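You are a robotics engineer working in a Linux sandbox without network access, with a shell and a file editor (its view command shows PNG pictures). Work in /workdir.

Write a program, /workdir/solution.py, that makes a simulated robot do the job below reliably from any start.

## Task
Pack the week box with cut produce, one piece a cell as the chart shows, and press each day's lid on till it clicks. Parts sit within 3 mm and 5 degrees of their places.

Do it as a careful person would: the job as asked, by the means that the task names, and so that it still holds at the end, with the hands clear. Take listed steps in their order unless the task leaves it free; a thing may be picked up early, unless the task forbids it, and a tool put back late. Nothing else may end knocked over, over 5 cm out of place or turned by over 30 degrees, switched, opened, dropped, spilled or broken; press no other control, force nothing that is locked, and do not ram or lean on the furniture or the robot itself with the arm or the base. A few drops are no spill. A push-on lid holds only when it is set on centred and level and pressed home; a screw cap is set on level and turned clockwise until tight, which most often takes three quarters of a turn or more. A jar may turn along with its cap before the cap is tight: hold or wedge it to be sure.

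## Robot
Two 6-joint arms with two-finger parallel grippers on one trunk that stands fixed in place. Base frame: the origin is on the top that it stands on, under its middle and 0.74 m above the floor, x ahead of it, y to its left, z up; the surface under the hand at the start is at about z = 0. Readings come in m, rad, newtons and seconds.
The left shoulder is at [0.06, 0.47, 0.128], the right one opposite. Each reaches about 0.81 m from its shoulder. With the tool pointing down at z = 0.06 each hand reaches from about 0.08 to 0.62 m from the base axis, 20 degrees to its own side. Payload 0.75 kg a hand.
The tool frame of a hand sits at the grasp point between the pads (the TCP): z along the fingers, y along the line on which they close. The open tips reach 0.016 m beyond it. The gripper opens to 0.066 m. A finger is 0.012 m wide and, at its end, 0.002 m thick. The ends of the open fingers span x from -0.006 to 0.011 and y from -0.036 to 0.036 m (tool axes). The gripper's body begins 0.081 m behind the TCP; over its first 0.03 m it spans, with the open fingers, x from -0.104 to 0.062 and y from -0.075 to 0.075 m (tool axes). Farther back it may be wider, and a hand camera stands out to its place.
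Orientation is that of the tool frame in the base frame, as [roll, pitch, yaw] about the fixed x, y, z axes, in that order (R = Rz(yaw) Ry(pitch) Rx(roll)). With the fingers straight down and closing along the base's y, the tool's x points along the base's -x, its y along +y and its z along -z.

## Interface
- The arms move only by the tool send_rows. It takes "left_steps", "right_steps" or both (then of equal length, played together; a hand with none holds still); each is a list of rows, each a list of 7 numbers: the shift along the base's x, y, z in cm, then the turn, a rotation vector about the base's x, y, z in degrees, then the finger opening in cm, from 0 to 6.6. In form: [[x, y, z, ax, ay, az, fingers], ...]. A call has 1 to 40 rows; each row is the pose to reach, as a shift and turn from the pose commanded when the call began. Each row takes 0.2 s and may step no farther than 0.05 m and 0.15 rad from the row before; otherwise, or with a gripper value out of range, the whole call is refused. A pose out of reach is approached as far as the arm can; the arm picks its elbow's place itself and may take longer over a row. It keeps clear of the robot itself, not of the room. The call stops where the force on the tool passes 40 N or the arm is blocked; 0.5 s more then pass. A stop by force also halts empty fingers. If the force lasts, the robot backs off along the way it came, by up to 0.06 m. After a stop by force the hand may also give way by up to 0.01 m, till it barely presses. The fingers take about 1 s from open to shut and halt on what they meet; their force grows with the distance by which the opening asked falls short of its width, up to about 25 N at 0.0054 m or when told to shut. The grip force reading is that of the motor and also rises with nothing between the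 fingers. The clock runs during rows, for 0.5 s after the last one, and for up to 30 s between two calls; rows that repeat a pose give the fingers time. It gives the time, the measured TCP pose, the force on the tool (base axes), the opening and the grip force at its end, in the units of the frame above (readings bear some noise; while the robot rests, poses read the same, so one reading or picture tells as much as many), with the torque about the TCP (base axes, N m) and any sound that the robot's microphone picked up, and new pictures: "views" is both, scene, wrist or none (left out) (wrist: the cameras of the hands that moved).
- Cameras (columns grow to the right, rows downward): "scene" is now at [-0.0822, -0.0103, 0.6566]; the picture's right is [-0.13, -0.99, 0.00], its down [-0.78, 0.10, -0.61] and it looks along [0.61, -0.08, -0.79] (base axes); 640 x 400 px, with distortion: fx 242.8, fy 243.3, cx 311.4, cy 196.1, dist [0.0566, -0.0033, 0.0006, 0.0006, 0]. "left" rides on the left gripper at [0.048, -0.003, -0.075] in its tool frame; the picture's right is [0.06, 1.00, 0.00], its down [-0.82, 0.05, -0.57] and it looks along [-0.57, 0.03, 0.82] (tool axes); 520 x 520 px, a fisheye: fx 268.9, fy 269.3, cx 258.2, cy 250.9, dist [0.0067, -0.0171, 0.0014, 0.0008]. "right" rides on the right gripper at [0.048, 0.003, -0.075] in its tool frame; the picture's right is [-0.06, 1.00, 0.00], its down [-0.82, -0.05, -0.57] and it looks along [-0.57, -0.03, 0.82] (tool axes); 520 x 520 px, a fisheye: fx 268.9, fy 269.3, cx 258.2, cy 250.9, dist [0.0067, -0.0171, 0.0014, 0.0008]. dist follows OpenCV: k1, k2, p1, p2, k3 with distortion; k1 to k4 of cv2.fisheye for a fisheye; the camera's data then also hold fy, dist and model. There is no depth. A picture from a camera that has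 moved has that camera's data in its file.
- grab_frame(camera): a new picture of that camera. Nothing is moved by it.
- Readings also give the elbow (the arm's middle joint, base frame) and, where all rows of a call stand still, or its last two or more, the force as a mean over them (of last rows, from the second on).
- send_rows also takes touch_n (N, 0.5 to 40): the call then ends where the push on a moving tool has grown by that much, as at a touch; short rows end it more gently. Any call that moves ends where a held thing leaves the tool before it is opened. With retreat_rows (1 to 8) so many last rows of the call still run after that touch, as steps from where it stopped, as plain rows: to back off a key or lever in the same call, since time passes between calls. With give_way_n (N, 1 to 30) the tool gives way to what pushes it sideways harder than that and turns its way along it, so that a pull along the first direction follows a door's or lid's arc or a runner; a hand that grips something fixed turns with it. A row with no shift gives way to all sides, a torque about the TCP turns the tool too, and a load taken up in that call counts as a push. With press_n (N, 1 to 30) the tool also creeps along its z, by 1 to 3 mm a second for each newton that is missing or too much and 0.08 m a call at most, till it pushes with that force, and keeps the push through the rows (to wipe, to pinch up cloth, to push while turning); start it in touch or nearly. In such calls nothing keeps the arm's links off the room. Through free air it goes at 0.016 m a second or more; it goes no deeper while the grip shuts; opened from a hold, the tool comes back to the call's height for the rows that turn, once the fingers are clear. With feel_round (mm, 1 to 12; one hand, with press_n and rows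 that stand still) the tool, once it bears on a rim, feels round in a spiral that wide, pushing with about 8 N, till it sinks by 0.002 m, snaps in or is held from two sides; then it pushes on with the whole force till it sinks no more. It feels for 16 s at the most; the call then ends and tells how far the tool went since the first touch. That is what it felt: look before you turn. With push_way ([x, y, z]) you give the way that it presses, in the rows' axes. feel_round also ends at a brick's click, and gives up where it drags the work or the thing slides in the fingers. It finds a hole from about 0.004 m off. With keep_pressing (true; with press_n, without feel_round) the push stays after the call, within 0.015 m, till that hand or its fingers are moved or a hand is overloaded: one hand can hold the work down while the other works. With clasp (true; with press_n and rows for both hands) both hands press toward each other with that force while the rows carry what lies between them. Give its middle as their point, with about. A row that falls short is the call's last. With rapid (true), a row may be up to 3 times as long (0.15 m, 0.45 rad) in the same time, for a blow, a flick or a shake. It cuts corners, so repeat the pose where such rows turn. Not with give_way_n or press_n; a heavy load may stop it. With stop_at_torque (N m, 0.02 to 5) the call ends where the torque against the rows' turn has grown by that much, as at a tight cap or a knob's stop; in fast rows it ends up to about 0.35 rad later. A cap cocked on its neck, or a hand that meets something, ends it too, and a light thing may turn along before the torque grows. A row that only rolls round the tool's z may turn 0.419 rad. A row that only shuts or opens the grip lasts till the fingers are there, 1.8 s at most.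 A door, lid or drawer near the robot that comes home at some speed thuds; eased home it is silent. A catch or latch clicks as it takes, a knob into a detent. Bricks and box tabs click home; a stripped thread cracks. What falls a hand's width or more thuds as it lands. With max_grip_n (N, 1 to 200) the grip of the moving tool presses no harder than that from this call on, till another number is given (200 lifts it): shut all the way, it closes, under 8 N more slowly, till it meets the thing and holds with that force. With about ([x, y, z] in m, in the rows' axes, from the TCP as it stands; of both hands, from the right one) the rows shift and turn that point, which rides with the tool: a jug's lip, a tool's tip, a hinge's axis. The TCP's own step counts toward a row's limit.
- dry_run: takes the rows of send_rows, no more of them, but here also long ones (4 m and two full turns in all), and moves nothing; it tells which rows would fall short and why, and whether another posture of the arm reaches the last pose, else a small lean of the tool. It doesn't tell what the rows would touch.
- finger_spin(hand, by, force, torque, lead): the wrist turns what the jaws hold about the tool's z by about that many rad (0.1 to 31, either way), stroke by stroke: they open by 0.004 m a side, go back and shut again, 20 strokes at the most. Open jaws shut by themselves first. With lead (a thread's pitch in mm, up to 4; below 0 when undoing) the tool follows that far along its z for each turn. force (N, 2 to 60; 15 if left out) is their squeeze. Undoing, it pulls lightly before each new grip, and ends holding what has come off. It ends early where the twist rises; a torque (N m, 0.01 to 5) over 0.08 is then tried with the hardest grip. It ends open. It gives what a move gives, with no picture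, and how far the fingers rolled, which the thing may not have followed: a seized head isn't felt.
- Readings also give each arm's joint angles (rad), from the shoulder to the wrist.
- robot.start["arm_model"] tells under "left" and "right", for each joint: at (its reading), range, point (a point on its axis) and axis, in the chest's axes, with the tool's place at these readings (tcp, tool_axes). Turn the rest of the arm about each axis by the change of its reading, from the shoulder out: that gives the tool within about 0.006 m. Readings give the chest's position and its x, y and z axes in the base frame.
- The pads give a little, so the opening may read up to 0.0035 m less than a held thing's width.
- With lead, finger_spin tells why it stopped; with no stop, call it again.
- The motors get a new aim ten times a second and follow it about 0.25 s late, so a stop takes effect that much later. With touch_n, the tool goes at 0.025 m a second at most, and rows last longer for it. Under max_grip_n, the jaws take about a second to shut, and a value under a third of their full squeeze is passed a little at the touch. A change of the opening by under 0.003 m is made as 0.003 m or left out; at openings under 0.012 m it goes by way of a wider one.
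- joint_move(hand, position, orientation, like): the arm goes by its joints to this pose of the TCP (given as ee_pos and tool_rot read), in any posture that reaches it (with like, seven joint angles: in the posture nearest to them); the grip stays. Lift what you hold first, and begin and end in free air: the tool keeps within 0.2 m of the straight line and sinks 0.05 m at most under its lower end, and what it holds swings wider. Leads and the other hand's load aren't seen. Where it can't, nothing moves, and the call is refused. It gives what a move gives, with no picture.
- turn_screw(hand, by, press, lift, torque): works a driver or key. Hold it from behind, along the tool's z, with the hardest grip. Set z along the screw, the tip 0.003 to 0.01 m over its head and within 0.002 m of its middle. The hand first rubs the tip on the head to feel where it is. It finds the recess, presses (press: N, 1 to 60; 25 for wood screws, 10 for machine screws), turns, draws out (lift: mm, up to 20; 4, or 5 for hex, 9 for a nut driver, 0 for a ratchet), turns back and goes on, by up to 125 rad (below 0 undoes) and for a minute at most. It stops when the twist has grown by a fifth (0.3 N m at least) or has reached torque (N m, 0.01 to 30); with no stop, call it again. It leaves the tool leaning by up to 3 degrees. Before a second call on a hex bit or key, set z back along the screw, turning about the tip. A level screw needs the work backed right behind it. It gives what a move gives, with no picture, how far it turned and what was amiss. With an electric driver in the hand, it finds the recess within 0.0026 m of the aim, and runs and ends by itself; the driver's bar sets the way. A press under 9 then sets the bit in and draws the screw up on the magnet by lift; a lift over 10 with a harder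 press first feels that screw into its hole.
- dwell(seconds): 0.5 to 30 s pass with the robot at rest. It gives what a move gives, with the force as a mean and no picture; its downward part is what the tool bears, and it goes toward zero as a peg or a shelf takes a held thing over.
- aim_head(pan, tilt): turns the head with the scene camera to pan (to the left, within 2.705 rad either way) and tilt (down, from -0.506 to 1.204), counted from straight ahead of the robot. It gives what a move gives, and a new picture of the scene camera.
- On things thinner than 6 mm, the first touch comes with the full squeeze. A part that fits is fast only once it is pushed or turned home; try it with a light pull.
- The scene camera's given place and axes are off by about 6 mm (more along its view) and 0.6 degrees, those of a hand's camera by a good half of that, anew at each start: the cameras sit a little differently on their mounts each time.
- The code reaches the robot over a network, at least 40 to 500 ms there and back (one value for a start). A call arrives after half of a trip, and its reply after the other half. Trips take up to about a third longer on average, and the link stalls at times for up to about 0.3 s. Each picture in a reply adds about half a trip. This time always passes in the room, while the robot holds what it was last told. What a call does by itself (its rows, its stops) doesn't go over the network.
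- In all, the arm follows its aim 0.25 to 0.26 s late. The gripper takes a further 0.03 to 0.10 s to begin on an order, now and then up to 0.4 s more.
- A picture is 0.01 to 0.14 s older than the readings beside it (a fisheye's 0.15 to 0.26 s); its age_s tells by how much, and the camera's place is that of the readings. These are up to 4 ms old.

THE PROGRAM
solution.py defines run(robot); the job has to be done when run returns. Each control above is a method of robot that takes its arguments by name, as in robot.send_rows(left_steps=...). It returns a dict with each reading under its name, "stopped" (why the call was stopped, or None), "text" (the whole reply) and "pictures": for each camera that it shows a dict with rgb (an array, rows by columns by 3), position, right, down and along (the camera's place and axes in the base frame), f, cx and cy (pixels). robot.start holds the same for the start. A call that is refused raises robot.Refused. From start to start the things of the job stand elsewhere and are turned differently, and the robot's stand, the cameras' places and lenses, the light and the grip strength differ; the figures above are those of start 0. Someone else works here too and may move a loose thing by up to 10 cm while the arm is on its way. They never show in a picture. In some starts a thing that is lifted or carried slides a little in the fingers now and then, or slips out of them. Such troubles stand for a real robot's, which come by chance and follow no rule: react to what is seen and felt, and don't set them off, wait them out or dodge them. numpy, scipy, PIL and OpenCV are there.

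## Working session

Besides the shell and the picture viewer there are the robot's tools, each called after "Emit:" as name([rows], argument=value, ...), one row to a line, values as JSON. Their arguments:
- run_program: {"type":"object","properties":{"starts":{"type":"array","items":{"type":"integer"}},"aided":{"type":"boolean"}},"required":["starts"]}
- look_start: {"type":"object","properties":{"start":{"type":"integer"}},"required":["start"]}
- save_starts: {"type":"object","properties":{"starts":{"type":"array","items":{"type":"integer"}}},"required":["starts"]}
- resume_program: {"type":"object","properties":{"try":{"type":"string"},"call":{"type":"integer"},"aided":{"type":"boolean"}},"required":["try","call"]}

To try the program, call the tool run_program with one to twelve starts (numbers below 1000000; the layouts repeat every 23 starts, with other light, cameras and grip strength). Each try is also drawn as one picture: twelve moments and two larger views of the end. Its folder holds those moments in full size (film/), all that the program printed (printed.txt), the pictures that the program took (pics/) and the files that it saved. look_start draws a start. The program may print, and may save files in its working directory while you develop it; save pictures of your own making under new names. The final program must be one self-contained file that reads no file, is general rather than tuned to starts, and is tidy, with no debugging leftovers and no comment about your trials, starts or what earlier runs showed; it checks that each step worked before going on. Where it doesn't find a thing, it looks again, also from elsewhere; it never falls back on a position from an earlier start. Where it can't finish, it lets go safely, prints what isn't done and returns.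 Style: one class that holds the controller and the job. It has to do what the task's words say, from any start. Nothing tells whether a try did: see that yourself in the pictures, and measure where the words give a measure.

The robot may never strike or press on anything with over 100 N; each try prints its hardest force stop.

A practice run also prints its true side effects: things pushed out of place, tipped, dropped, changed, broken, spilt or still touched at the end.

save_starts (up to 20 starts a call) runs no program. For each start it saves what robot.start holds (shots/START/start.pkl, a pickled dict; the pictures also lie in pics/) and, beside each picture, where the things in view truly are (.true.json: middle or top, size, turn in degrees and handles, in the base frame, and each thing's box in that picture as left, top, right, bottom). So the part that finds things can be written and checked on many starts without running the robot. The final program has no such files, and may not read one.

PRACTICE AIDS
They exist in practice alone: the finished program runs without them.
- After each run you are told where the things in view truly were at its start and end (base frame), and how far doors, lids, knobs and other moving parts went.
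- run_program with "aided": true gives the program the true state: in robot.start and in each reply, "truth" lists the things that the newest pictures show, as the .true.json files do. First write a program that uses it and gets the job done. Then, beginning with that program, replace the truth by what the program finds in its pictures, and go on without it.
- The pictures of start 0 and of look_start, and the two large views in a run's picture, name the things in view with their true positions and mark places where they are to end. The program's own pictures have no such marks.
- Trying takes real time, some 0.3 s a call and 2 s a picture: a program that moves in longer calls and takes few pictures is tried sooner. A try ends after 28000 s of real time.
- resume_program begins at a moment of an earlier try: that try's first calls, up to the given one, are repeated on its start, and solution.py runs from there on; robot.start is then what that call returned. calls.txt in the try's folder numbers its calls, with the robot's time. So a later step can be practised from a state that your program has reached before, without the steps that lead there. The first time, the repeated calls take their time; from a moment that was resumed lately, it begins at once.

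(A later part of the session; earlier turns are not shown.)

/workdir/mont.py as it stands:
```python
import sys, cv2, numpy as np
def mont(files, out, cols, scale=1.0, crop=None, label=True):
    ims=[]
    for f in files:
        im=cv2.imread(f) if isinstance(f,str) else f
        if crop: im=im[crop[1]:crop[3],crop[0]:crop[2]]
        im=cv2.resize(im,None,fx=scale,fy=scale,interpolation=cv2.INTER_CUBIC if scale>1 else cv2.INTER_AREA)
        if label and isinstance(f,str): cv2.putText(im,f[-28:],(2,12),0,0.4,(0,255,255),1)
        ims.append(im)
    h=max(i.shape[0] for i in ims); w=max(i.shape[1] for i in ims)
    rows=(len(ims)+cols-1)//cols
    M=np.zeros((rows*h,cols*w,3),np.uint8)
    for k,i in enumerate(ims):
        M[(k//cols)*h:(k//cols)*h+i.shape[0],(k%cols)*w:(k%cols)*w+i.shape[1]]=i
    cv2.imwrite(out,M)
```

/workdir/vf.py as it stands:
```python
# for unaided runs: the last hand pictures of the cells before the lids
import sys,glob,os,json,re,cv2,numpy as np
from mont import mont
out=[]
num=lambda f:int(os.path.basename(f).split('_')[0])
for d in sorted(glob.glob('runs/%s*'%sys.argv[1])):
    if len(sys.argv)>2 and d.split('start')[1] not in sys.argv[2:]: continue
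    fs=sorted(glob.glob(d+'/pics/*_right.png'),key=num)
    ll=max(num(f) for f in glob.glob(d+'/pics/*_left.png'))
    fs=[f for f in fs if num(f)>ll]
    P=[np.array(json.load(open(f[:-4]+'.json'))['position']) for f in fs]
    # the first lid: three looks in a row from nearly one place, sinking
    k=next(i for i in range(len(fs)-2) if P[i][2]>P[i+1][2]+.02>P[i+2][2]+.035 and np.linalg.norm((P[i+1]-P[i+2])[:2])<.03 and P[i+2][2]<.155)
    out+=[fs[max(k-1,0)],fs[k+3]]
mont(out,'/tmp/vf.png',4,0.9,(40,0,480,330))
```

Emit:
run_program(starts=[1010,1011,1012,1013,1014,1015,1016,1017,1018,1019,1020,1021])

```text
start 1010: the program ran to its end; ended at 1268 s after 560 calls; force stops 0; side effects: none; picture: runs/041_start1010/film.png
truly, at the start (base frame, m): week box middle [0.314, -0.15, 0.03], turned -91.0 degrees; kale floret middle [0.499, 0.235, 0.023], turned -85.0 degrees; cucumber round middle [0.433, 0.235, 0.024], turned -68.0 degrees; apple wedge middle [0.241, 0.235, 0.018], turned -67.0 degrees; carrot stub middle [0.37, 0.233, 0.019], turned -89.0 degrees; apple wedge middle [0.242, 0.161, 0.018], turned -108.0 degrees; pineapple cube middle [0.307, 0.232, 0.025], turned -89.0 degrees; pineapple cube middle [0.307, 0.161, 0.025], turned -66.0 degrees; kale floret middle [0.499, 0.164, 0.023], turned -91.0 degrees; cucumber round middle [0.435, 0.163, 0.024], turned -103.0 degrees; apple wedge middle [0.245, 0.09, 0.018], turned -108.0 degrees; carrot stub middle [0.37, 0.162, 0.019], turned -111.0 degrees; kale floret middle [0.499, 0.09, 0.023], turned -107.0 degrees; cucumber round middle [0.434, 0.091, 0.024], turned -70.0 degrees; pineapple cube middle [0.305, 0.092, 0.025], turned -105.0 degrees; carrot stub middle [0.371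, 0.092, 0.019], turned -69.0 degrees
truly, at the end (base frame, m): week box middle [0.314, -0.15, 0.03], turned -91.0 degrees; kale floret middle [0.252, -0.205, 0.021], turned -140.0 degrees; cucumber round middle [0.385, -0.285, 0.024], turned -162.0 degrees; carrot stub middle [0.263, -0.282, 0.019], turned 178.0 degrees; pineapple cube middle [0.388, -0.152, 0.025], turned 175.0 degrees; cucumber round middle [0.266, -0.149, 0.024], turned -170.0 degrees; apple wedge middle [0.272, -0.01, 0.018], turned -51.0 degrees; kale floret middle [0.391, -0.022, 0.023], turned -57.0 degrees; pineapple cube middle [0.266, -0.083, 0.025], turned 178.0 degrees; carrot stub middle [0.39, -0.085, 0.019], turned -91.0 degrees; monday lid middle [0.328, -0.019, 0.069], turned -91.0 degrees; tuesday lid middle [0.327, -0.085, 0.069], turned 89.0 degrees; wednesday lid middle [0.325, -0.151, 0.069], turned -91.0 degrees; thursday lid middle [0.324, -0.217, 0.069], turned -91.0 degrees; friday lid middle [0.322, -0.283, 0.069], turned -91.0 degrees; wheat tier middle [0.304, 0.421, 0.021], turned -70.0 degrees
The box is packed and all its lids are on.

start 1011: the program ran to its end; ended at 1315 s after 540 calls; force stops 0; side effects: none; picture: runs/041_start1011/film.png
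truly, at the start (base frame, m): week box middle [0.308, -0.143, 0.03], turned -79.0 degrees; kale floret middle [0.499, 0.26, 0.023], turned -85.0 degrees; cucumber round middle [0.434, 0.26, 0.024], turned -68.0 degrees; apple wedge middle [0.242, 0.259, 0.018], turned -67.0 degrees; carrot stub middle [0.371, 0.257, 0.019], turned -89.0 degrees; apple wedge middle [0.243, 0.186, 0.018], turned -108.0 degrees; pineapple cube middle [0.308, 0.257, 0.025], turned -89.0 degrees; pineapple cube middle [0.308, 0.186, 0.025], turned -66.0 degrees; kale floret middle [0.5, 0.189, 0.023], turned -91.0 degrees; cucumber round middle [0.436, 0.188, 0.024], turned -103.0 degrees; apple wedge middle [0.245, 0.114, 0.018], turned -108.0 degrees; carrot stub middle [0.371, 0.187, 0.019], turned -111.0 degrees; kale floret middle [0.499, 0.115, 0.023], turned -107.0 degrees; cucumber round middle [0.435, 0.115, 0.024], turned -70.0 degrees; pineapple cube middle [0.306, 0.117, 0.025], turned -105.0 degrees; carrot stub middle [0.372, 0.117, 0.019], turned -70.0 degrees
truly, at the end (base frame, m): week box middle [0.309, -0.143, 0.03], turned -79.0 degrees; cucumber round middle [0.405, -0.259, 0.024], turned -126.0 degrees; carrot stub middle [0.285, -0.281, 0.019], turned -169.0 degrees; pineapple cube middle [0.38, -0.128, 0.025], turned 98.0 degrees; cucumber round middle [0.26, -0.15, 0.024], turned 166.0 degrees; apple wedge middle [0.237, -0.016, 0.018], turned -43.0 degrees; pineapple cube middle [0.247, -0.088, 0.025], turned -170.0 degrees; carrot stub middle [0.366, -0.064, 0.019], turned -82.0 degrees; monday lid middle [0.294, -0.011, 0.069], turned -79.0 degrees; tuesday lid middle [0.307, -0.076, 0.069], turned 101.0 degrees; wednesday lid middle [0.32, -0.141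, 0.069], turned -79.0 degrees; thursday lid middle [0.332, -0.205, 0.069], turned -79.0 degrees; friday lid middle [0.345, -0.27, 0.069], turned -79.0 degrees; wheat tier middle [0.304, 0.421, 0.021], turned -70.0 degrees; siphon cap middle [0.43, 0.375, 0.013], turned 90.0 degrees; drip dish middle [0.304, 0.6, 0.02], turned -90.0 degrees
The box is packed and all its lids are on.

start 1012: the program ran to its end; ended at 1294 s after 536 calls; force stops 0; side effects: none; picture: runs/041_start1012/film.png
truly, at the start (base frame, m): week box middle [0.315, -0.152, 0.03], turned -95.0 degrees; kale floret middle [0.481, 0.237, 0.023], turned -88.0 degrees; cucumber round middle [0.416, 0.241, 0.024], turned -72.0 degrees; apple wedge middle [0.224, 0.252, 0.018], turned -71.0 degrees; carrot stub middle [0.353, 0.242, 0.019], turned -93.0 degrees; apple wedge middle [0.221, 0.178, 0.018], turned -111.0 degrees; pineapple cube middle [0.29, 0.245, 0.025], turned -93.0 degrees; pineapple cube middle [0.286, 0.174, 0.025], turned -69.0 degrees; kale floret middle [0.478, 0.166, 0.023], turned -94.0 degrees; cucumber round middle [0.414, 0.169, 0.024], turned -106.0 degrees; apple wedge middle [0.219, 0.107, 0.018], turned -112.0 degrees; carrot stub middle [0.349, 0.172, 0.019], turned -114.0 degrees; kale floret middle [0.473, 0.093, 0.023], turned -111.0 degrees; cucumber round middle [0.408, 0.097, 0.024], turned -73.0 degrees; pineapple cube middle [0.28, 0.106, 0.025], turned -108.0 degrees; carrot stub middle [0.345, 0.102, 0.019], turned -73.0 degrees
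truly, at the end (base frame, m): week box middle [0.315, -0.151, 0.03], turned -95.0 degrees; kale floret middle [0.249, -0.205, 0.021], turned -137.0 degrees; cucumber round middle [0.378, -0.289, 0.024], turned -162.0 degrees; carrot stub middle [0.256, -0.277, 0.019], turned -95.0 degrees; pineapple cube middle [0.388, -0.157, 0.025], turned 174.0 degrees; cucumber round middle [0.263, -0.143, 0.024], turned 149.0 degrees; apple wedge middle [0.283, -0.008, 0.018], turned -62.0 degrees; kale floret middle [0.397, -0.026, 0.023], turned -53.0 degrees; pineapple cube middle [0.272, -0.083, 0.025], turned 175.0 degrees; carrot stub middle [0.393, -0.087, 0.019], turned -7.0 degrees; monday lid middle [0.337, -0.02, 0.069], turned -95.0 degrees; tuesday lid middle [0.332, -0.086, 0.069], turned -95.0 degrees; wednesday lid middle [0.326, -0.152, 0.069], turned -95.0 degrees; thursday lid middle [0.321, -0.217, 0.069], turned -95.0 degrees; friday lid middle [0.316, -0.283, 0.069], turned -95.0 degrees; wheat tier middle [0.304, 0.421, 0.021], turned -70.0 degrees
The box is packed and all its lids are on.

start 1013: the program ran to its end; ended at 1319 s after 593 calls; force stops 0; side effects: none; picture: runs/041_start1013/film.png
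truly, at the start (base frame, m): week box middle [0.323, -0.142, 0.03], turned -97.0 degrees; kale floret middle [0.472, 0.252, 0.023], turned -85.0 degrees; cucumber round middle [0.407, 0.252, 0.024], turned -69.0 degrees; apple wedge middle [0.215, 0.252, 0.018], turned -68.0 degrees; carrot stub middle [0.344, 0.25, 0.019], turned -89.0 degrees; apple wedge middle [0.215, 0.179, 0.018], turned -108.0 degrees; pineapple cube middle [0.281, 0.249, 0.025], turned -89.0 degrees; pineapple cube middle [0.281, 0.178, 0.025], turned -66.0 degrees; kale floret middle [0.473, 0.181, 0.023], turned -91.0 degrees; cucumber round middle [0.409, 0.18, 0.024], turned -103.0 degrees; apple wedge middle [0.218, 0.107, 0.018], turned -109.0 degrees; carrot stub middle [0.343, 0.18, 0.019], turned -111.0 degrees; kale floret middle [0.472, 0.107, 0.023], turned -108.0 degrees; cucumber round middle [0.407, 0.108, 0.024], turned -70.0 degrees; pineapple cube middle [0.278, 0.11, 0.025], turned -105.0 degrees; carrot stub middle [0.344, 0.109, 0.019], turned -70.0 degrees
truly, at the end (base frame, m): week box middle [0.324, -0.141, 0.03], turned -98.0 degrees; kale floret middle [0.266, -0.2, 0.023], turned -147.0 degrees; cucumber round middle [0.377, -0.282, 0.024], turned -129.0 degrees; carrot stub middle [0.256, -0.267, 0.019], turned -97.0 degrees; pineapple cube middle [0.396, -0.153, 0.025], turned 171.0 degrees; cucumber round middle [0.271, -0.134, 0.024], turned -118.0 degrees; apple wedge middle [0.297, 0.003, 0.018], turned -62.0 degrees; kale floret middle [0.418, -0.03, 0.023], turned -57.0 degrees; carrot stub middle [0.404, -0.08, 0.019], turned -98.0 degrees; monday lid middle [0.352, -0.012, 0.069], turned -98.0 degrees; tuesday lid middle [0.343, -0.078, 0.069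], turned -98.0 degrees; wednesday lid middle [0.334, -0.143, 0.069], turned -98.0 degrees; thursday lid middle [0.326, -0.208, 0.069], turned 82.0 degrees; friday lid middle [0.317, -0.274, 0.069], turned -98.0 degrees; wheat tier middle [0.304, 0.421, 0.021], turned -70.0 degrees; siphon cap middle [0.43, 0.375, 0.013], turned 90.0 degrees
Setback: stopped in row 8 (left hand): the held thing left the tool.
The box is packed and all its lids are on.

start 1014: the program ran to its end; ended at 1253 s after 579 calls; force stops 0; side effects: none; picture: runs/041_start1014/film.png
truly, at the start (base frame, m): week box middle [0.248, -0.162, 0.03], turned -86.0 degrees; kale floret middle [0.486, 0.228, 0.023], turned -86.0 degrees; cucumber round middle [0.421, 0.23, 0.024], turned -70.0 degrees; apple wedge middle [0.229, 0.235, 0.018], turned -69.0 degrees; carrot stub middle [0.357, 0.229, 0.019], turned -91.0 degrees; apple wedge middle [0.227, 0.161, 0.018], turned -109.0 degrees; pineapple cube middle [0.295, 0.23, 0.025], turned -91.0 degrees; pineapple cube middle [0.293, 0.159, 0.025], turned -67.0 degrees; kale floret middle [0.485, 0.157, 0.023], turned -92.0 degrees; cucumber round middle [0.421, 0.158, 0.024], turned -105.0 degrees; apple wedge middle [0.228, 0.09, 0.018], turned -110.0 degrees; carrot stub middle [0.355, 0.159, 0.019], turned -112.0 degrees; kale floret middle [0.482, 0.083, 0.023], turned -109.0 degrees; cucumber round middle [0.417, 0.086, 0.024], turned -71.0 degrees; pineapple cube middle [0.289, 0.091, 0.025], turned -106.0 degrees; carrot stub middle [0.355, 0.089, 0.019], turned -71.0 degrees
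truly, at the end (base frame, m): week box middle [0.248, -0.161, 0.03], turned -86.0 degrees; kale floret middle [0.192, -0.224, 0.021], turned -132.0 degrees; cucumber round middle [0.33, -0.286, 0.024], turned -128.0 degrees; apple wedge middle [0.324, -0.219, 0.018], turned -132.0 degrees; carrot stub middle [0.207, -0.296, 0.019], turned -87.0 degrees; pineapple cube middle [0.322, -0.152, 0.025], turned 179.0 degrees; cucumber round middle [0.198, -0.168, 0.024], turned -145.0 degrees; kale floret middle [0.311, -0.024, 0.023], turned -45.0 degrees; pineapple cube middle [0.193, -0.098, 0.025], turned -177.0 degrees; carrot stub middle [0.315, -0.09, 0.019], turned -86.0 degrees; monday lid middle [0.25, -0.029, 0.069], turned -86.0 degrees; tuesday lid middle [0.255, -0.095, 0.069], turned 94.0 degrees; wednesday lid middle [0.259, -0.16, 0.069], turned -86.0 degrees; thursday lid middle [0.264, -0.226, 0.069], turned -86.0 degrees; friday lid middle [0.269, -0.292, 0.069], turned -86.0 degrees; wheat tier middle [0.304, 0.421, 0.021], turned -70.0 degrees
Setback: stopped in row 6 (left hand): the held thing left the tool.
The box is packed and all its lids are on.

start 1015: the program ran to its end; ended at 1293 s after 583 calls; force stops 0; side effects: none; picture: runs/041_start1015/film.png
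truly, at the start (base frame, m): week box middle [0.329, -0.162, 0.03], turned -89.0 degrees; kale floret middle [0.5, 0.261, 0.023], turned -84.0 degrees; cucumber round middle [0.435, 0.26, 0.024], turned -67.0 degrees; apple wedge middle [0.243, 0.256, 0.018], turned -66.0 degrees; carrot stub middle [0.372, 0.256, 0.019], turned -88.0 degrees; apple wedge middle [0.245, 0.183, 0.018], turned -107.0 degrees; pineapple cube middle [0.309, 0.254, 0.025], turned -88.0 degrees; pineapple cube middle [0.31, 0.183, 0.025], turned -65.0 degrees; kale floret middle [0.502, 0.19, 0.023], turned -90.0 degrees; cucumber round middle [0.438, 0.188, 0.024], turned -102.0 degrees; apple wedge middle [0.249, 0.111, 0.018], turned -107.0 degrees; carrot stub middle [0.373, 0.186, 0.019], turned -110.0 degrees; kale floret middle [0.503, 0.116, 0.023], turned -106.0 degrees; cucumber round middle [0.438, 0.115, 0.024], turned -69.0 degrees; pineapple cube middle [0.309, 0.115, 0.025], turned -104.0 degrees; carrot stub middle [0.375, 0.116, 0.019], turned -69.0 degrees
truly, at the end (base frame, m): week box middle [0.329, -0.161, 0.03], turned -89.0 degrees; kale floret middle [0.281, -0.227, 0.023], turned -143.0 degrees; cucumber round middle [0.402, -0.293, 0.024], turned -143.0 degrees; carrot stub middle [0.28, -0.295, 0.019], turned -180.0 degrees; pineapple cube middle [0.402, -0.163, 0.025], turned 88.0 degrees; cucumber round middle [0.279, -0.162, 0.024], turned 155.0 degrees; apple wedge middle [0.279, -0.023, 0.018], turned -35.0 degrees; kale floret middle [0.407, -0.029, 0.023], turned -53.0 degrees; pineapple cube middle [0.278, -0.091, 0.025], turned -179.0 degrees; carrot stub middle [0.399, -0.094, 0.019], turned -90.0 degrees; monday lid middle [0.338, -0.029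, 0.069], turned 91.0 degrees; tuesday lid middle [0.339, -0.095, 0.069], turned 91.0 degrees; wednesday lid middle [0.34, -0.161, 0.069], turned -89.0 degrees; thursday lid middle [0.34, -0.227, 0.069], turned -89.0 degrees; friday lid middle [0.341, -0.293, 0.069], turned -89.0 degrees; wheat tier middle [0.304, 0.421, 0.021], turned -70.0 degrees
The box is packed and all its lids are on.

start 1016: the program ran to its end; ended at 1458 s after 575 calls; force stops 0; side effects: none; picture: runs/041_start1016/film.png
truly, at the start (base frame, m): week box middle [0.284, -0.165, 0.03], turned -93.0 degrees; kale floret middle [0.495, 0.252, 0.023], turned -82.0 degrees; cucumber round middle [0.43, 0.25, 0.024], turned -66.0 degrees; apple wedge middle [0.238, 0.24, 0.018], turned -65.0 degrees; carrot stub middle [0.367, 0.244, 0.019], turned -87.0 degrees; apple wedge middle [0.242, 0.166, 0.018], turned -105.0 degrees; pineapple cube middle [0.304, 0.24, 0.025], turned -86.0 degrees; pineapple cube middle [0.307, 0.169, 0.025], turned -63.0 degrees; kale floret middle [0.499, 0.181, 0.023], turned -88.0 degrees; cucumber round middle [0.435, 0.177, 0.024], turned -100.0 degrees; apple wedge middle [0.248, 0.095, 0.018], turned -106.0 degrees; carrot stub middle [0.37, 0.174, 0.019], turned -108.0 degrees; kale floret middle [0.502, 0.108, 0.023], turned -105.0 degrees; cucumber round middle [0.437, 0.105, 0.024], turned -67.0 degrees; pineapple cube middle [0.309, 0.1, 0.025], turned -102.0 degrees; carrot stub middle [0.374, 0.103, 0.019], turned -67.0 degrees
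truly, at the end (base frame, m): week box middle [0.284, -0.165, 0.03], turned -93.0 degrees; kale floret middle [0.22, -0.22, 0.021], turned -139.0 degrees; cucumber round middle [0.347, -0.299, 0.024], turned -147.0 degrees; apple wedge middle [0.353, -0.232, 0.018], turned -143.0 degrees; carrot stub middle [0.225, -0.293, 0.019], turned -93.0 degrees; pineapple cube middle [0.357, -0.17, 0.025], turned 178.0 degrees; cucumber round middle [0.231, -0.163, 0.024], turned 140.0 degrees; kale floret middle [0.363, -0.038, 0.023], turned -55.0 degrees; pineapple cube middle [0.235, -0.1, 0.025], turned 176.0 degrees; carrot stub middle [0.36, -0.1, 0.019], turned -93.0 degrees; monday lid middle [0.302, -0.033, 0.069], turned -93.0 degrees; tuesday lid middle [0.298, -0.099, 0.069], turned -93.0 degrees; wednesday lid middle [0.295, -0.165, 0.069], turned 87.0 degrees; thursday lid middle [0.291, -0.231, 0.069], turned -93.0 degrees; friday lid middle [0.288, -0.297, 0.069], turned -93.0 degrees; wheat tier middle [0.304, 0.421, 0.021], turned -70.0 degrees
Setback: stopped in row 5 (right hand): the held thing left the tool.
The box is packed and all its lids are on.

start 1017: the program ran to its end; ended at 1407 s after 593 calls; force stops 0; side effects: none; picture: runs/041_start1017/film.png
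truly, at the start (base frame, m): week box middle [0.264, -0.164, 0.03], turned -88.0 degrees; kale floret middle [0.48, 0.261, 0.023], turned -81.0 degrees; cucumber round middle [0.414, 0.258, 0.024], turned -65.0 degrees; apple wedge middle [0.223, 0.245, 0.018], turned -64.0 degrees; carrot stub middle [0.351, 0.251, 0.019], turned -86.0 degrees; apple wedge middle [0.228, 0.172, 0.018], turned -104.0 degrees; pineapple cube middle [0.289, 0.246, 0.025], turned -86.0 degrees; pineapple cube middle [0.293, 0.175, 0.025], turned -62.0 degrees; kale floret middle [0.484, 0.19, 0.023], turned -87.0 degrees; cucumber round middle [0.421, 0.185, 0.024], turned -99.0 degrees; apple wedge middle [0.235, 0.1, 0.018], turned -105.0 degrees; carrot stub middle [0.356, 0.181, 0.019], turned -107.0 degrees; kale floret middle [0.489, 0.117, 0.023], turned -104.0 degrees; cucumber round middle [0.424, 0.113, 0.024], turned -66.0 degrees; pineapple cube middle [0.295, 0.107, 0.025], turned -101.0 degrees; carrot stub middle [0.361, 0.11, 0.019], turned -66.0 degrees
truly, at the end (base frame, m): week box middle [0.265, -0.163, 0.03], turned -88.0 degrees; kale floret middle [0.206, -0.222, 0.021], turned -137.0 degrees; cucumber round middle [0.214, -0.165, 0.024], turned -122.0 degrees; apple wedge middle [0.34, -0.225, 0.018], turned -132.0 degrees; carrot stub middle [0.219, -0.295, 0.019], turned -89.0 degrees; pineapple cube middle [0.339, -0.163, 0.025], turned 178.0 degrees; cucumber round middle [0.268, -0.031, 0.024], turned -110.0 degrees; apple wedge middle [0.206, -0.027, 0.018], turned -52.0 degrees; kale floret middle [0.334, -0.029, 0.023], turned -48.0 degrees; cucumber round middle [0.338, -0.292, 0.023], turned 162.0 degrees; pineapple cube middle [0.213,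 -0.101, 0.025], turned -178.0 degrees; carrot stub middle [0.336, -0.098, 0.019], turned -89.0 degrees; monday lid middle [0.272, -0.031, 0.069], turned -88.0 degrees; tuesday lid middle [0.274, -0.097, 0.069], turned 92.0 degrees; wednesday lid middle [0.276, -0.163, 0.069], turned -88.0 degrees; thursday lid middle [0.278, -0.229, 0.069], turned -88.0 degrees
Setback: stopped in row 8 (left hand): the held thing left the tool.
Setback: stopped in row 4 (right hand): the held thing left the tool.
Setback: Monday's lid isn't where it was.
The box is packed and all its lids are on.

start 1018: the program ran to its end; ended at 1408 s after 597 calls; force stops 0; side effects: none; picture: runs/041_start1018/film.png
truly, at the start (base frame, m): week box middle [0.343, -0.16, 0.03], turned -92.0 degrees; kale floret middle [0.51, 0.248, 0.023], turned -85.0 degrees; cucumber round middle [0.444, 0.248, 0.024], turned -69.0 degrees; apple wedge middle [0.252, 0.248, 0.018], turned -68.0 degrees; carrot stub middle [0.381, 0.246, 0.019], turned -89.0 degrees; apple wedge middle [0.253, 0.174, 0.018], turned -108.0 degrees; pineapple cube middle [0.319, 0.245, 0.025], turned -89.0 degrees; pineapple cube middle [0.318, 0.174, 0.025], turned -66.0 degrees; kale floret middle [0.51, 0.176, 0.023], turned -91.0 degrees; cucumber round middle [0.446, 0.176, 0.024], turned -103.0 degrees; apple wedge middle [0.255, 0.103, 0.018], turned -109.0 degrees; carrot stub middle [0.381, 0.175, 0.019], turned -111.0 degrees; kale floret middle [0.51, 0.103, 0.023], turned -108.0 degrees; cucumber round middle [0.445, 0.103, 0.024], turned -70.0 degrees; pineapple cube middle [0.316, 0.105, 0.025], turned -105.0 degrees; carrot stub middle [0.382, 0.105, 0.019], turned -70.0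 degrees
truly, at the end (base frame, m): week box middle [0.344, -0.159, 0.03], turned -92.0 degrees; kale floret middle [0.296, -0.219, 0.023], turned -148.0 degrees; cucumber round middle [0.408, -0.292, 0.024], turned -125.0 degrees; carrot stub middle [0.293, -0.29, 0.019], turned 178.0 degrees; pineapple cube middle [0.419, -0.161, 0.025], turned 85.0 degrees; cucumber round middle [0.296, -0.155, 0.024], turned -176.0 degrees; kale floret middle [0.423, -0.034, 0.023], turned -55.0 degrees; pineapple cube middle [0.297, -0.091, 0.025], turned 177.0 degrees; carrot stub middle [0.417, -0.094, 0.019], turned -91.0 degrees; monday lid middle [0.359, -0.028, 0.069], turned -92.0 degrees; tuesday lid middle [0.357, -0.094, 0.069], turned -92.0 degrees; wednesday lid middle [0.355, -0.16, 0.069], turned -92.0 degrees; thursday lid middle [0.353, -0.225, 0.069], turned -92.0 degrees; friday lid middle [0.35, -0.291, 0.069], turned -92.0 degrees; wheat tier middle [0.304, 0.421, 0.021], turned -70.0 degrees; siphon cap middle [0.43, 0.375, 0.013], turned 90.0 degrees
The box is packed and all its lids are on.

start 1019: the program ran to its end; ended at 1310 s after 545 calls; force stops 0; side effects: none; picture: runs/041_start1019/film.png
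truly, at the start (base frame, m): week box middle [0.296, -0.159, 0.03], turned -95.0 degrees; kale floret middle [0.418, 0.23, 0.023], turned -89.0 degrees; cucumber round middle [0.352, 0.235, 0.024], turned -73.0 degrees; apple wedge middle [0.161, 0.25, 0.018], turned -72.0 degrees; carrot stub middle [0.289, 0.238, 0.019], turned -94.0 degrees; apple wedge middle [0.156, 0.177, 0.018], turned -113.0 degrees; pineapple cube middle [0.227, 0.242, 0.025], turned -94.0 degrees; pineapple cube middle [0.221, 0.171, 0.025], turned -70.0 degrees; kale floret middle [0.412, 0.159, 0.023], turned -95.0 degrees; cucumber round middle [0.348, 0.163, 0.024], turned -108.0 degrees; apple wedge middle [0.152, 0.106, 0.018], turned -113.0 degrees; carrot stub middle [0.283, 0.168, 0.019], turned -115.0 degrees; kale floret middle [0.406, 0.085, 0.023], turned -112.0 degrees; cucumber round middle [0.341, 0.091, 0.024], turned -74.0 degrees; pineapple cube middle [0.213, 0.103, 0.025], turned -109.0 degrees; carrot stub middle [0.279, 0.097, 0.019], turned -74.0 degrees
truly, at the end (base frame, m): week box middle [0.297, -0.158, 0.03], turned -95.0 degrees; kale floret middle [0.242, -0.22, 0.023], turned -150.0 degrees; cucumber round middle [0.356, -0.297, 0.024], turned -174.0 degrees; carrot stub middle [0.234, -0.285, 0.019], turned -94.0 degrees; pineapple cube middle [0.369, -0.164, 0.025], turned 173.0 degrees; cucumber round middle [0.25, -0.151, 0.024], turned 171.0 degrees; kale floret middle [0.382, -0.035, 0.023], turned -53.0 degrees; pineapple cube middle [0.255, -0.084, 0.025], turned 173.0 degrees; carrot stub middle [0.373, -0.1, 0.019], turned -95.0 degrees; monday lid middle [0.32, -0.027, 0.069], turned -95.0 degrees; tuesday lid middle [0.314, -0.093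, 0.069], turned -95.0 degrees; wednesday lid middle [0.308, -0.159, 0.069], turned -95.0 degrees; thursday lid middle [0.302, -0.225, 0.069], turned -95.0 degrees; friday lid middle [0.296, -0.29, 0.069], turned -95.0 degrees; wheat tier middle [0.304, 0.421, 0.021], turned -70.0 degrees; siphon cap middle [0.43, 0.375, 0.013], turned 90.0 degrees
The box is packed and all its lids are on.

start 1020: the program ran to its end; ended at 1268 s after 539 calls; force stops 0; side effects: none; picture: runs/041_start1020/film.png
truly, at the start (base frame, m): week box middle [0.295, -0.143, 0.03], turned -92.0 degrees; kale floret middle [0.479, 0.257, 0.023], turned -81.0 degrees; cucumber round middle [0.413, 0.254, 0.024], turned -65.0 degrees; apple wedge middle [0.222, 0.242, 0.018], turned -64.0 degrees; carrot stub middle [0.351, 0.247, 0.019], turned -86.0 degrees; apple wedge middle [0.227, 0.168, 0.018], turned -105.0 degrees; pineapple cube middle [0.288, 0.243, 0.025], turned -86.0 degrees; pineapple cube middle [0.292, 0.172, 0.025], turned -62.0 degrees; kale floret middle [0.483, 0.186, 0.023], turned -87.0 degrees; cucumber round middle [0.42, 0.182, 0.024], turned -100.0 degrees; apple wedge middle [0.234, 0.097, 0.018], turned -105.0 degrees; carrot stub middle [0.355, 0.177, 0.019], turned -107.0 degrees; kale floret middle [0.488, 0.113, 0.023], turned -104.0 degrees; cucumber round middle [0.423, 0.11, 0.024], turned -66.0 degrees; pineapple cube middle [0.294, 0.103, 0.025], turned -101.0 degrees; carrot stub middle [0.36, 0.107, 0.019], turned -66.0 degrees
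truly, at the end (base frame, m): week box middle [0.296, -0.144, 0.03], turned -93.0 degrees; kale floret middle [0.232, -0.202, 0.021], turned -128.0 degrees; cucumber round middle [0.362, -0.278, 0.024], turned -141.0 degrees; carrot stub middle [0.239, -0.272, 0.019], turned -94.0 degrees; pineapple cube middle [0.368, -0.145, 0.025], turned 177.0 degrees; cucumber round middle [0.242, -0.144, 0.024], turned -142.0 degrees; kale floret middle [0.378, -0.018, 0.023], turned -56.0 degrees; pineapple cube middle [0.25, -0.075, 0.025], turned 175.0 degrees; carrot stub middle [0.369, -0.083, 0.019], turned -87.0 degrees; monday lid middle [0.313, -0.012, 0.069], turned -93.0 degrees; tuesday lid middle [0.31, -0.078, 0.069], turned 87.0 degrees; wednesday lid middle [0.307, -0.144, 0.069], turned -93.0 degrees; thursday lid middle [0.304, -0.21, 0.069], turned 87.0 degrees; friday lid middle [0.301, -0.276, 0.069], turned -93.0 degrees; wheat tier middle [0.304, 0.421, 0.021], turned -70.0 degrees; siphon cap middle [0.43, 0.375, 0.013], turned 90.0 degrees
The box is packed and all its lids are on.

start 1021: the program ran to its end; ended at 1135 s after 519 calls; force stops 0; side effects: none; picture: runs/041_start1021/film.png
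truly, at the start (base frame, m): week box middle [0.334, -0.258, 0.03], turned -87.0 degrees; kale floret middle [0.478, 0.153, 0.023], turned -87.0 degrees; cucumber round middle [0.412, 0.155, 0.024], turned -70.0 degrees; apple wedge middle [0.22, 0.161, 0.018], turned -69.0 degrees; carrot stub middle [0.349, 0.154, 0.019], turned -91.0 degrees; apple wedge middle [0.219, 0.087, 0.018], turned -110.0 degrees; pineapple cube middle [0.286, 0.156, 0.025], turned -91.0 degrees; pineapple cube middle [0.284, 0.085, 0.025], turned -68.0 degrees; kale floret middle [0.476, 0.081, 0.023], turned -93.0 degrees; cucumber round middle [0.412, 0.083, 0.024], turned -105.0 degrees; apple wedge middle [0.219, 0.016, 0.018], turned -110.0 degrees; carrot stub middle [0.347, 0.084, 0.019], turned -113.0 degrees; kale floret middle [0.473, 0.008, 0.023], turned -109.0 degrees; cucumber round middle [0.408, 0.01, 0.024], turned -72.0 degrees; pineapple cube middle [0.279, 0.016, 0.025], turned -107.0 degrees; carrot stub middle [0.345, 0.014, 0.019], turned -71.0 degrees
truly, at the end (base frame, m): week box middle [0.334, -0.259, 0.03], turned -87.0 degrees; cucumber round middle [0.41, -0.389, 0.024], turned -172.0 degrees; apple wedge middle [0.411, -0.322, 0.018], turned -134.0 degrees; carrot stub middle [0.29, -0.396, 0.019], turned -178.0 degrees; pineapple cube middle [0.412, -0.25, 0.025], turned -84.0 degrees; cucumber round middle [0.285, -0.257, 0.024], turned -93.0 degrees; kale floret middle [0.401, -0.118, 0.023], turned -143.0 degrees; pineapple cube middle [0.28, -0.194, 0.025], turned 3.0 degrees; carrot stub middle [0.404, -0.189, 0.019], turned -178.0 degrees; monday lid middle [0.338, -0.127, 0.069], turned -87.0 degrees; tuesday lid middle [0.341, -0.193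, 0.069], turned 93.0 degrees; wednesday lid middle [0.345, -0.259, 0.069], turned -87.0 degrees; thursday lid middle [0.348, -0.325, 0.069], turned -87.0 degrees; friday lid middle [0.351, -0.391, 0.069], turned -87.0 degrees; wheat tier middle [0.304, 0.321, 0.021], turned -70.0 degrees; drip dish middle [0.304, 0.5, 0.02], turned -90.0 degrees
The box is packed and all its lids are on.
```

```bash
cd /workdir && cp solution.py solution_v6.py && cp -r src src_v6; cmp solution.py runs/041_start1010/solution.py && echo same; ls runs | tail -15; wc -l solution.py; python3 vf.py 041 1010 1011 1012 1013 1014 1015; cp /tmp/vf.png /tmp/vf_a.png; python3 vf.py 041 1016 1017 1018 1019 1020 1021; cp /tmp/vf.png /tmp/vf_b.png
```

```text
same
040_start1004
040_start15
040_start5
041_start1010
041_start1011
041_start1012
041_start1013
041_start1014
041_start1015
041_start1016
041_start1017
041_start1018
041_start1019
041_start1020
041_start1021
1912 solution.py
```

```bash
cd /workdir && cat vf.py; ls runs/041_start1017
```

```text
# for unaided runs: the last hand pictures of the cells before the lids
import sys,glob,os,json,re,cv2,numpy as np
from mont import mont
out=[]
num=lambda f:int(os.path.basename(f).split('_')[0])
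for d in sorted(glob.glob('runs/%s*'%sys.argv[1])):
    if len(sys.argv)>2 and d.split('start')[1] not in sys.argv[2:]: continue
    fs=sorted(glob.glob(d+'/pics/*_right.png'),key=num)
    ll=max(num(f) for f in glob.glob(d+'/pics/*_left.png'))
    fs=[f for f in fs if num(f)>ll]
    P=[np.array(json.load(open(f[:-4]+'.json'))['position']) for f in fs]
    # the first lid: three looks in a row from nearly one place, sinking
    k=next(i for i in range(len(fs)-2) if P[i][2]>P[i+1][2]+.02>P[i+2][2]+.035 and np.linalg.norm((P[i+1]-P[i+2])[:2])<.03 and P[i+2][2]<.155)
    out+=[fs[max(k-1,0)],fs[k+3]]
mont(out,'/tmp/vf.png',4,0.9,(40,0,480,330))
calls.txt
film
film.png
pics
printed.txt
solution.py
```

View /tmp/vf_a.png

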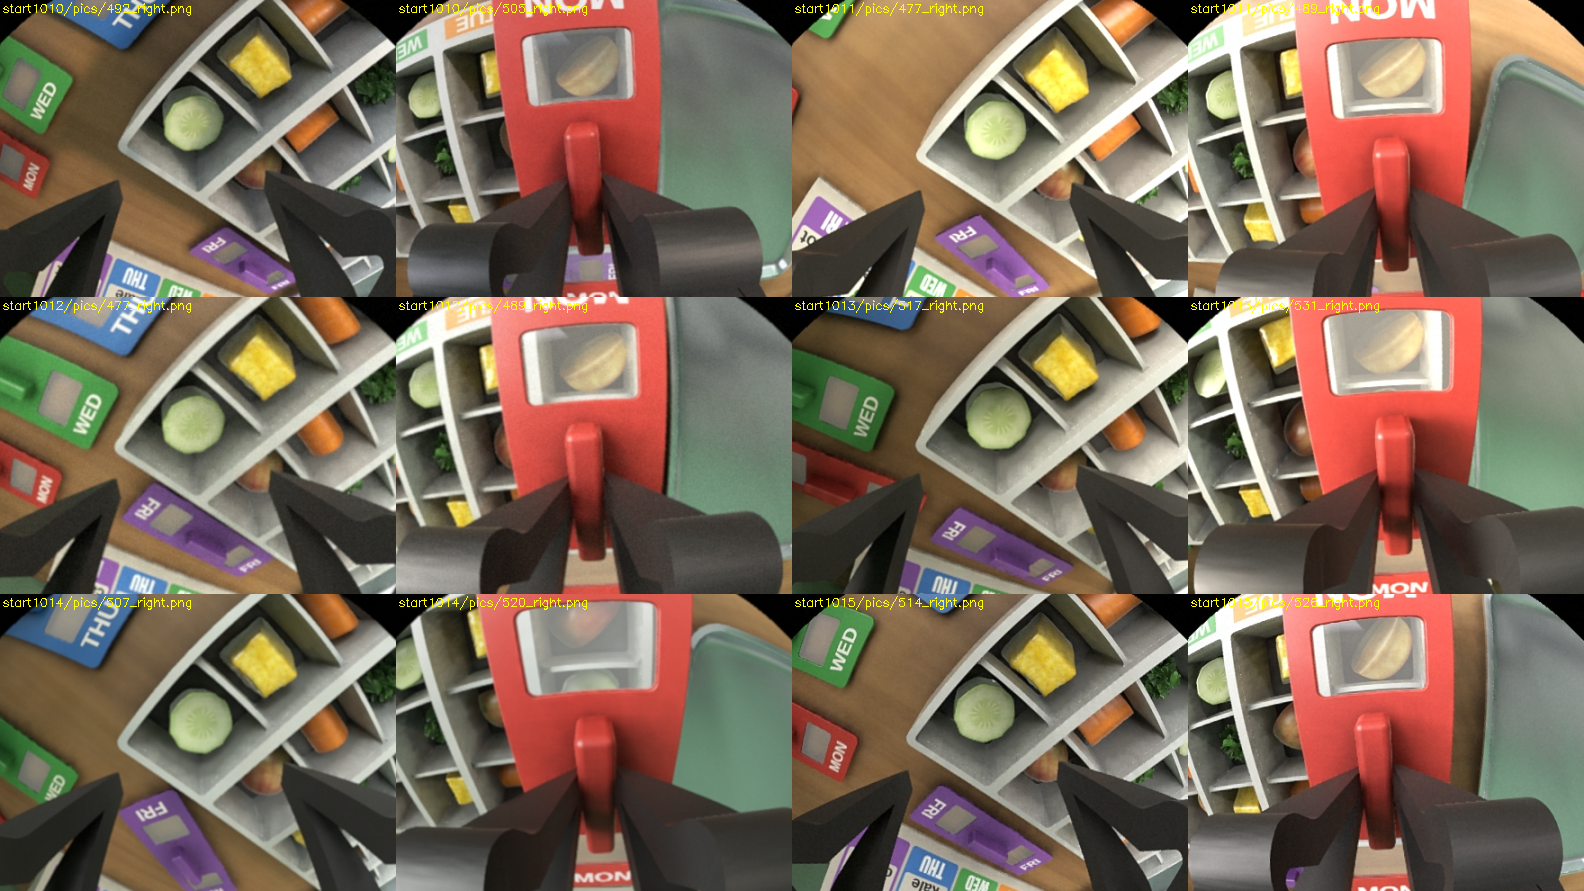

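View /tmp/vf_b.png

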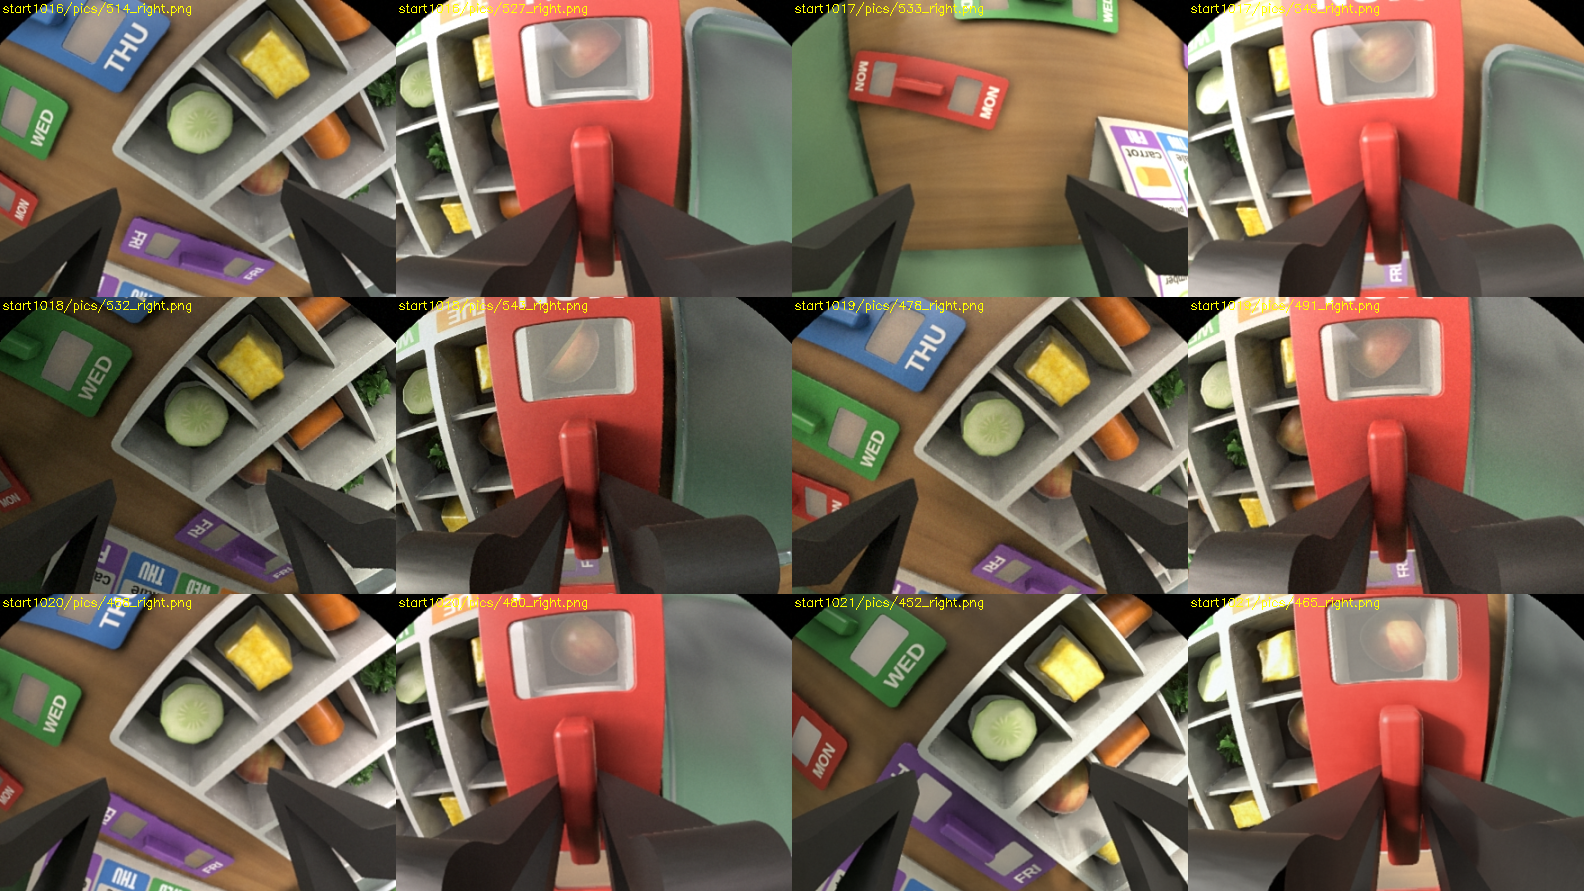

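View /workdir/runs/041_start1017/film.png

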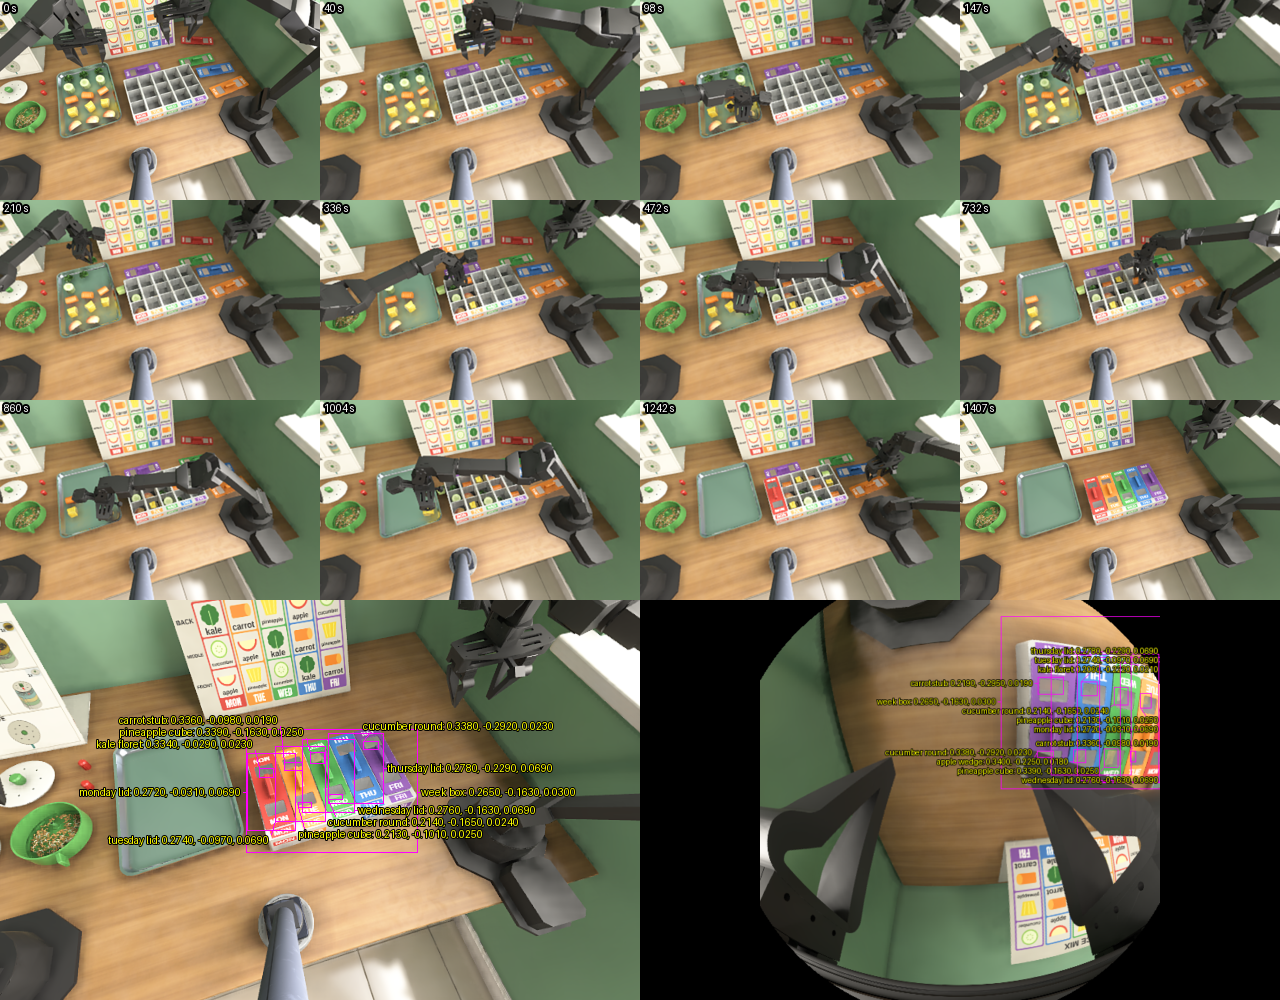

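```bash
cd /workdir && for s in $(seq 1010 1021); do echo "== $s: $(cat runs/041_start$s/printed.txt | tr '\n' '|')"; done; head -5 runs/041_start1017/calls.txt; tail -25 runs/041_start1017/calls.txt | cut -c1-260; ls runs/041_start1017/film; cat mont.py
```

```text
== 1010: The box is packed and all its lids are on.|
== 1011: The box is packed and all its lids are on.|
== 1012: The box is packed and all its lids are on.|
== 1013: Setback: stopped in row 8 (left hand): the held thing left the tool.|The box is packed and all its lids are on.|
== 1014: Setback: stopped in row 6 (left hand): the held thing left the tool.|The box is packed and all its lids are on.|
== 1015: The box is packed and all its lids are on.|
== 1016: Setback: stopped in row 5 (right hand): the held thing left the tool.|The box is packed and all its lids are on.|
== 1017: Setback: stopped in row 8 (left hand): the held thing left the tool.|Setback: stopped in row 4 (right hand): the held thing left the tool.|Setback: Monday's lid isn't where it was.|The box is packed and all its lids are on.|
== 1018: The box is packed and all its lids are on.|
== 1019: The box is packed and all its lids are on.|
== 1020: The box is packed and all its lids are on.|
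== 1021: The box is packed and all its lids are on.|
1 0.9 s joint_move
2 1.7 s joint_move
3 4.6 s send_rows
4 7.1 s send_rows
5 7.3 s grab_frame
569 1362.0 s grab_frame
570 1367.8 s send_rows
571 1368.0 s grab_frame
572 1370.2 s send_rows
573 1370.3 s grab_frame
574 1372.2 s send_rows
575 1372.4 s grab_frame
576 1374.2 s send_rows
577 1377.1 s send_rows
578 1380.0 s send_rows
579 1382.7 s send_rows
580 1387.7 s send_rows
581 1387.9 s grab_frame
582 1390.1 s send_rows
583 1390.3 s grab_frame
584 1392.0 s send_rows
585 1393.5 s send_rows
586 1395.3 s send_rows
587 1396.8 s send_rows
588 1398.3 s send_rows
589 1400.3 s send_rows
590 1402.8 s send_rows
591 1404.7 s send_rows
592 1404.9 s grab_frame
593 1407.2 s send_rows
00_0s.png
01_40s.png
02_98s.png
03_147s.png
04_210s.png
05_336s.png
06_472s.png
07_732s.png
08_860s.png
09_1004s.png
10_1242s.png
11_1407s.png
import sys, cv2, numpy as np
def mont(files, out, cols, scale=1.0, crop=None, label=True):
    ims=[]
    for f in files:
        im=cv2.imread(f) if isinstance(f,str) else f
        if crop: im=im[crop[1]:crop[3],crop[0]:crop[2]]
        im=cv2.resize(im,None,fx=scale,fy=scale,interpolation=cv2.INTER_CUBIC if scale>1 else cv2.INTER_AREA)
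        if label and isinstance(f,str): cv2.putText(im,f[-28:],(2,12),0,0.4,(0,255,255),1)
        ims.append(im)
    h=max(i.shape[0] for i in ims); w=max(i.shape[1] for i in ims)
    rows=(len(ims)+cols-1)//cols
    M=np.zeros((rows*h,cols*w,3),np.uint8)
    for k,i in enumerate(ims):
        M[(k//cols)*h:(k//cols)*h+i.shape[0],(k%cols)*w:(k%cols)*w+i.shape[1]]=i
    cv2.imwrite(out,M)
```

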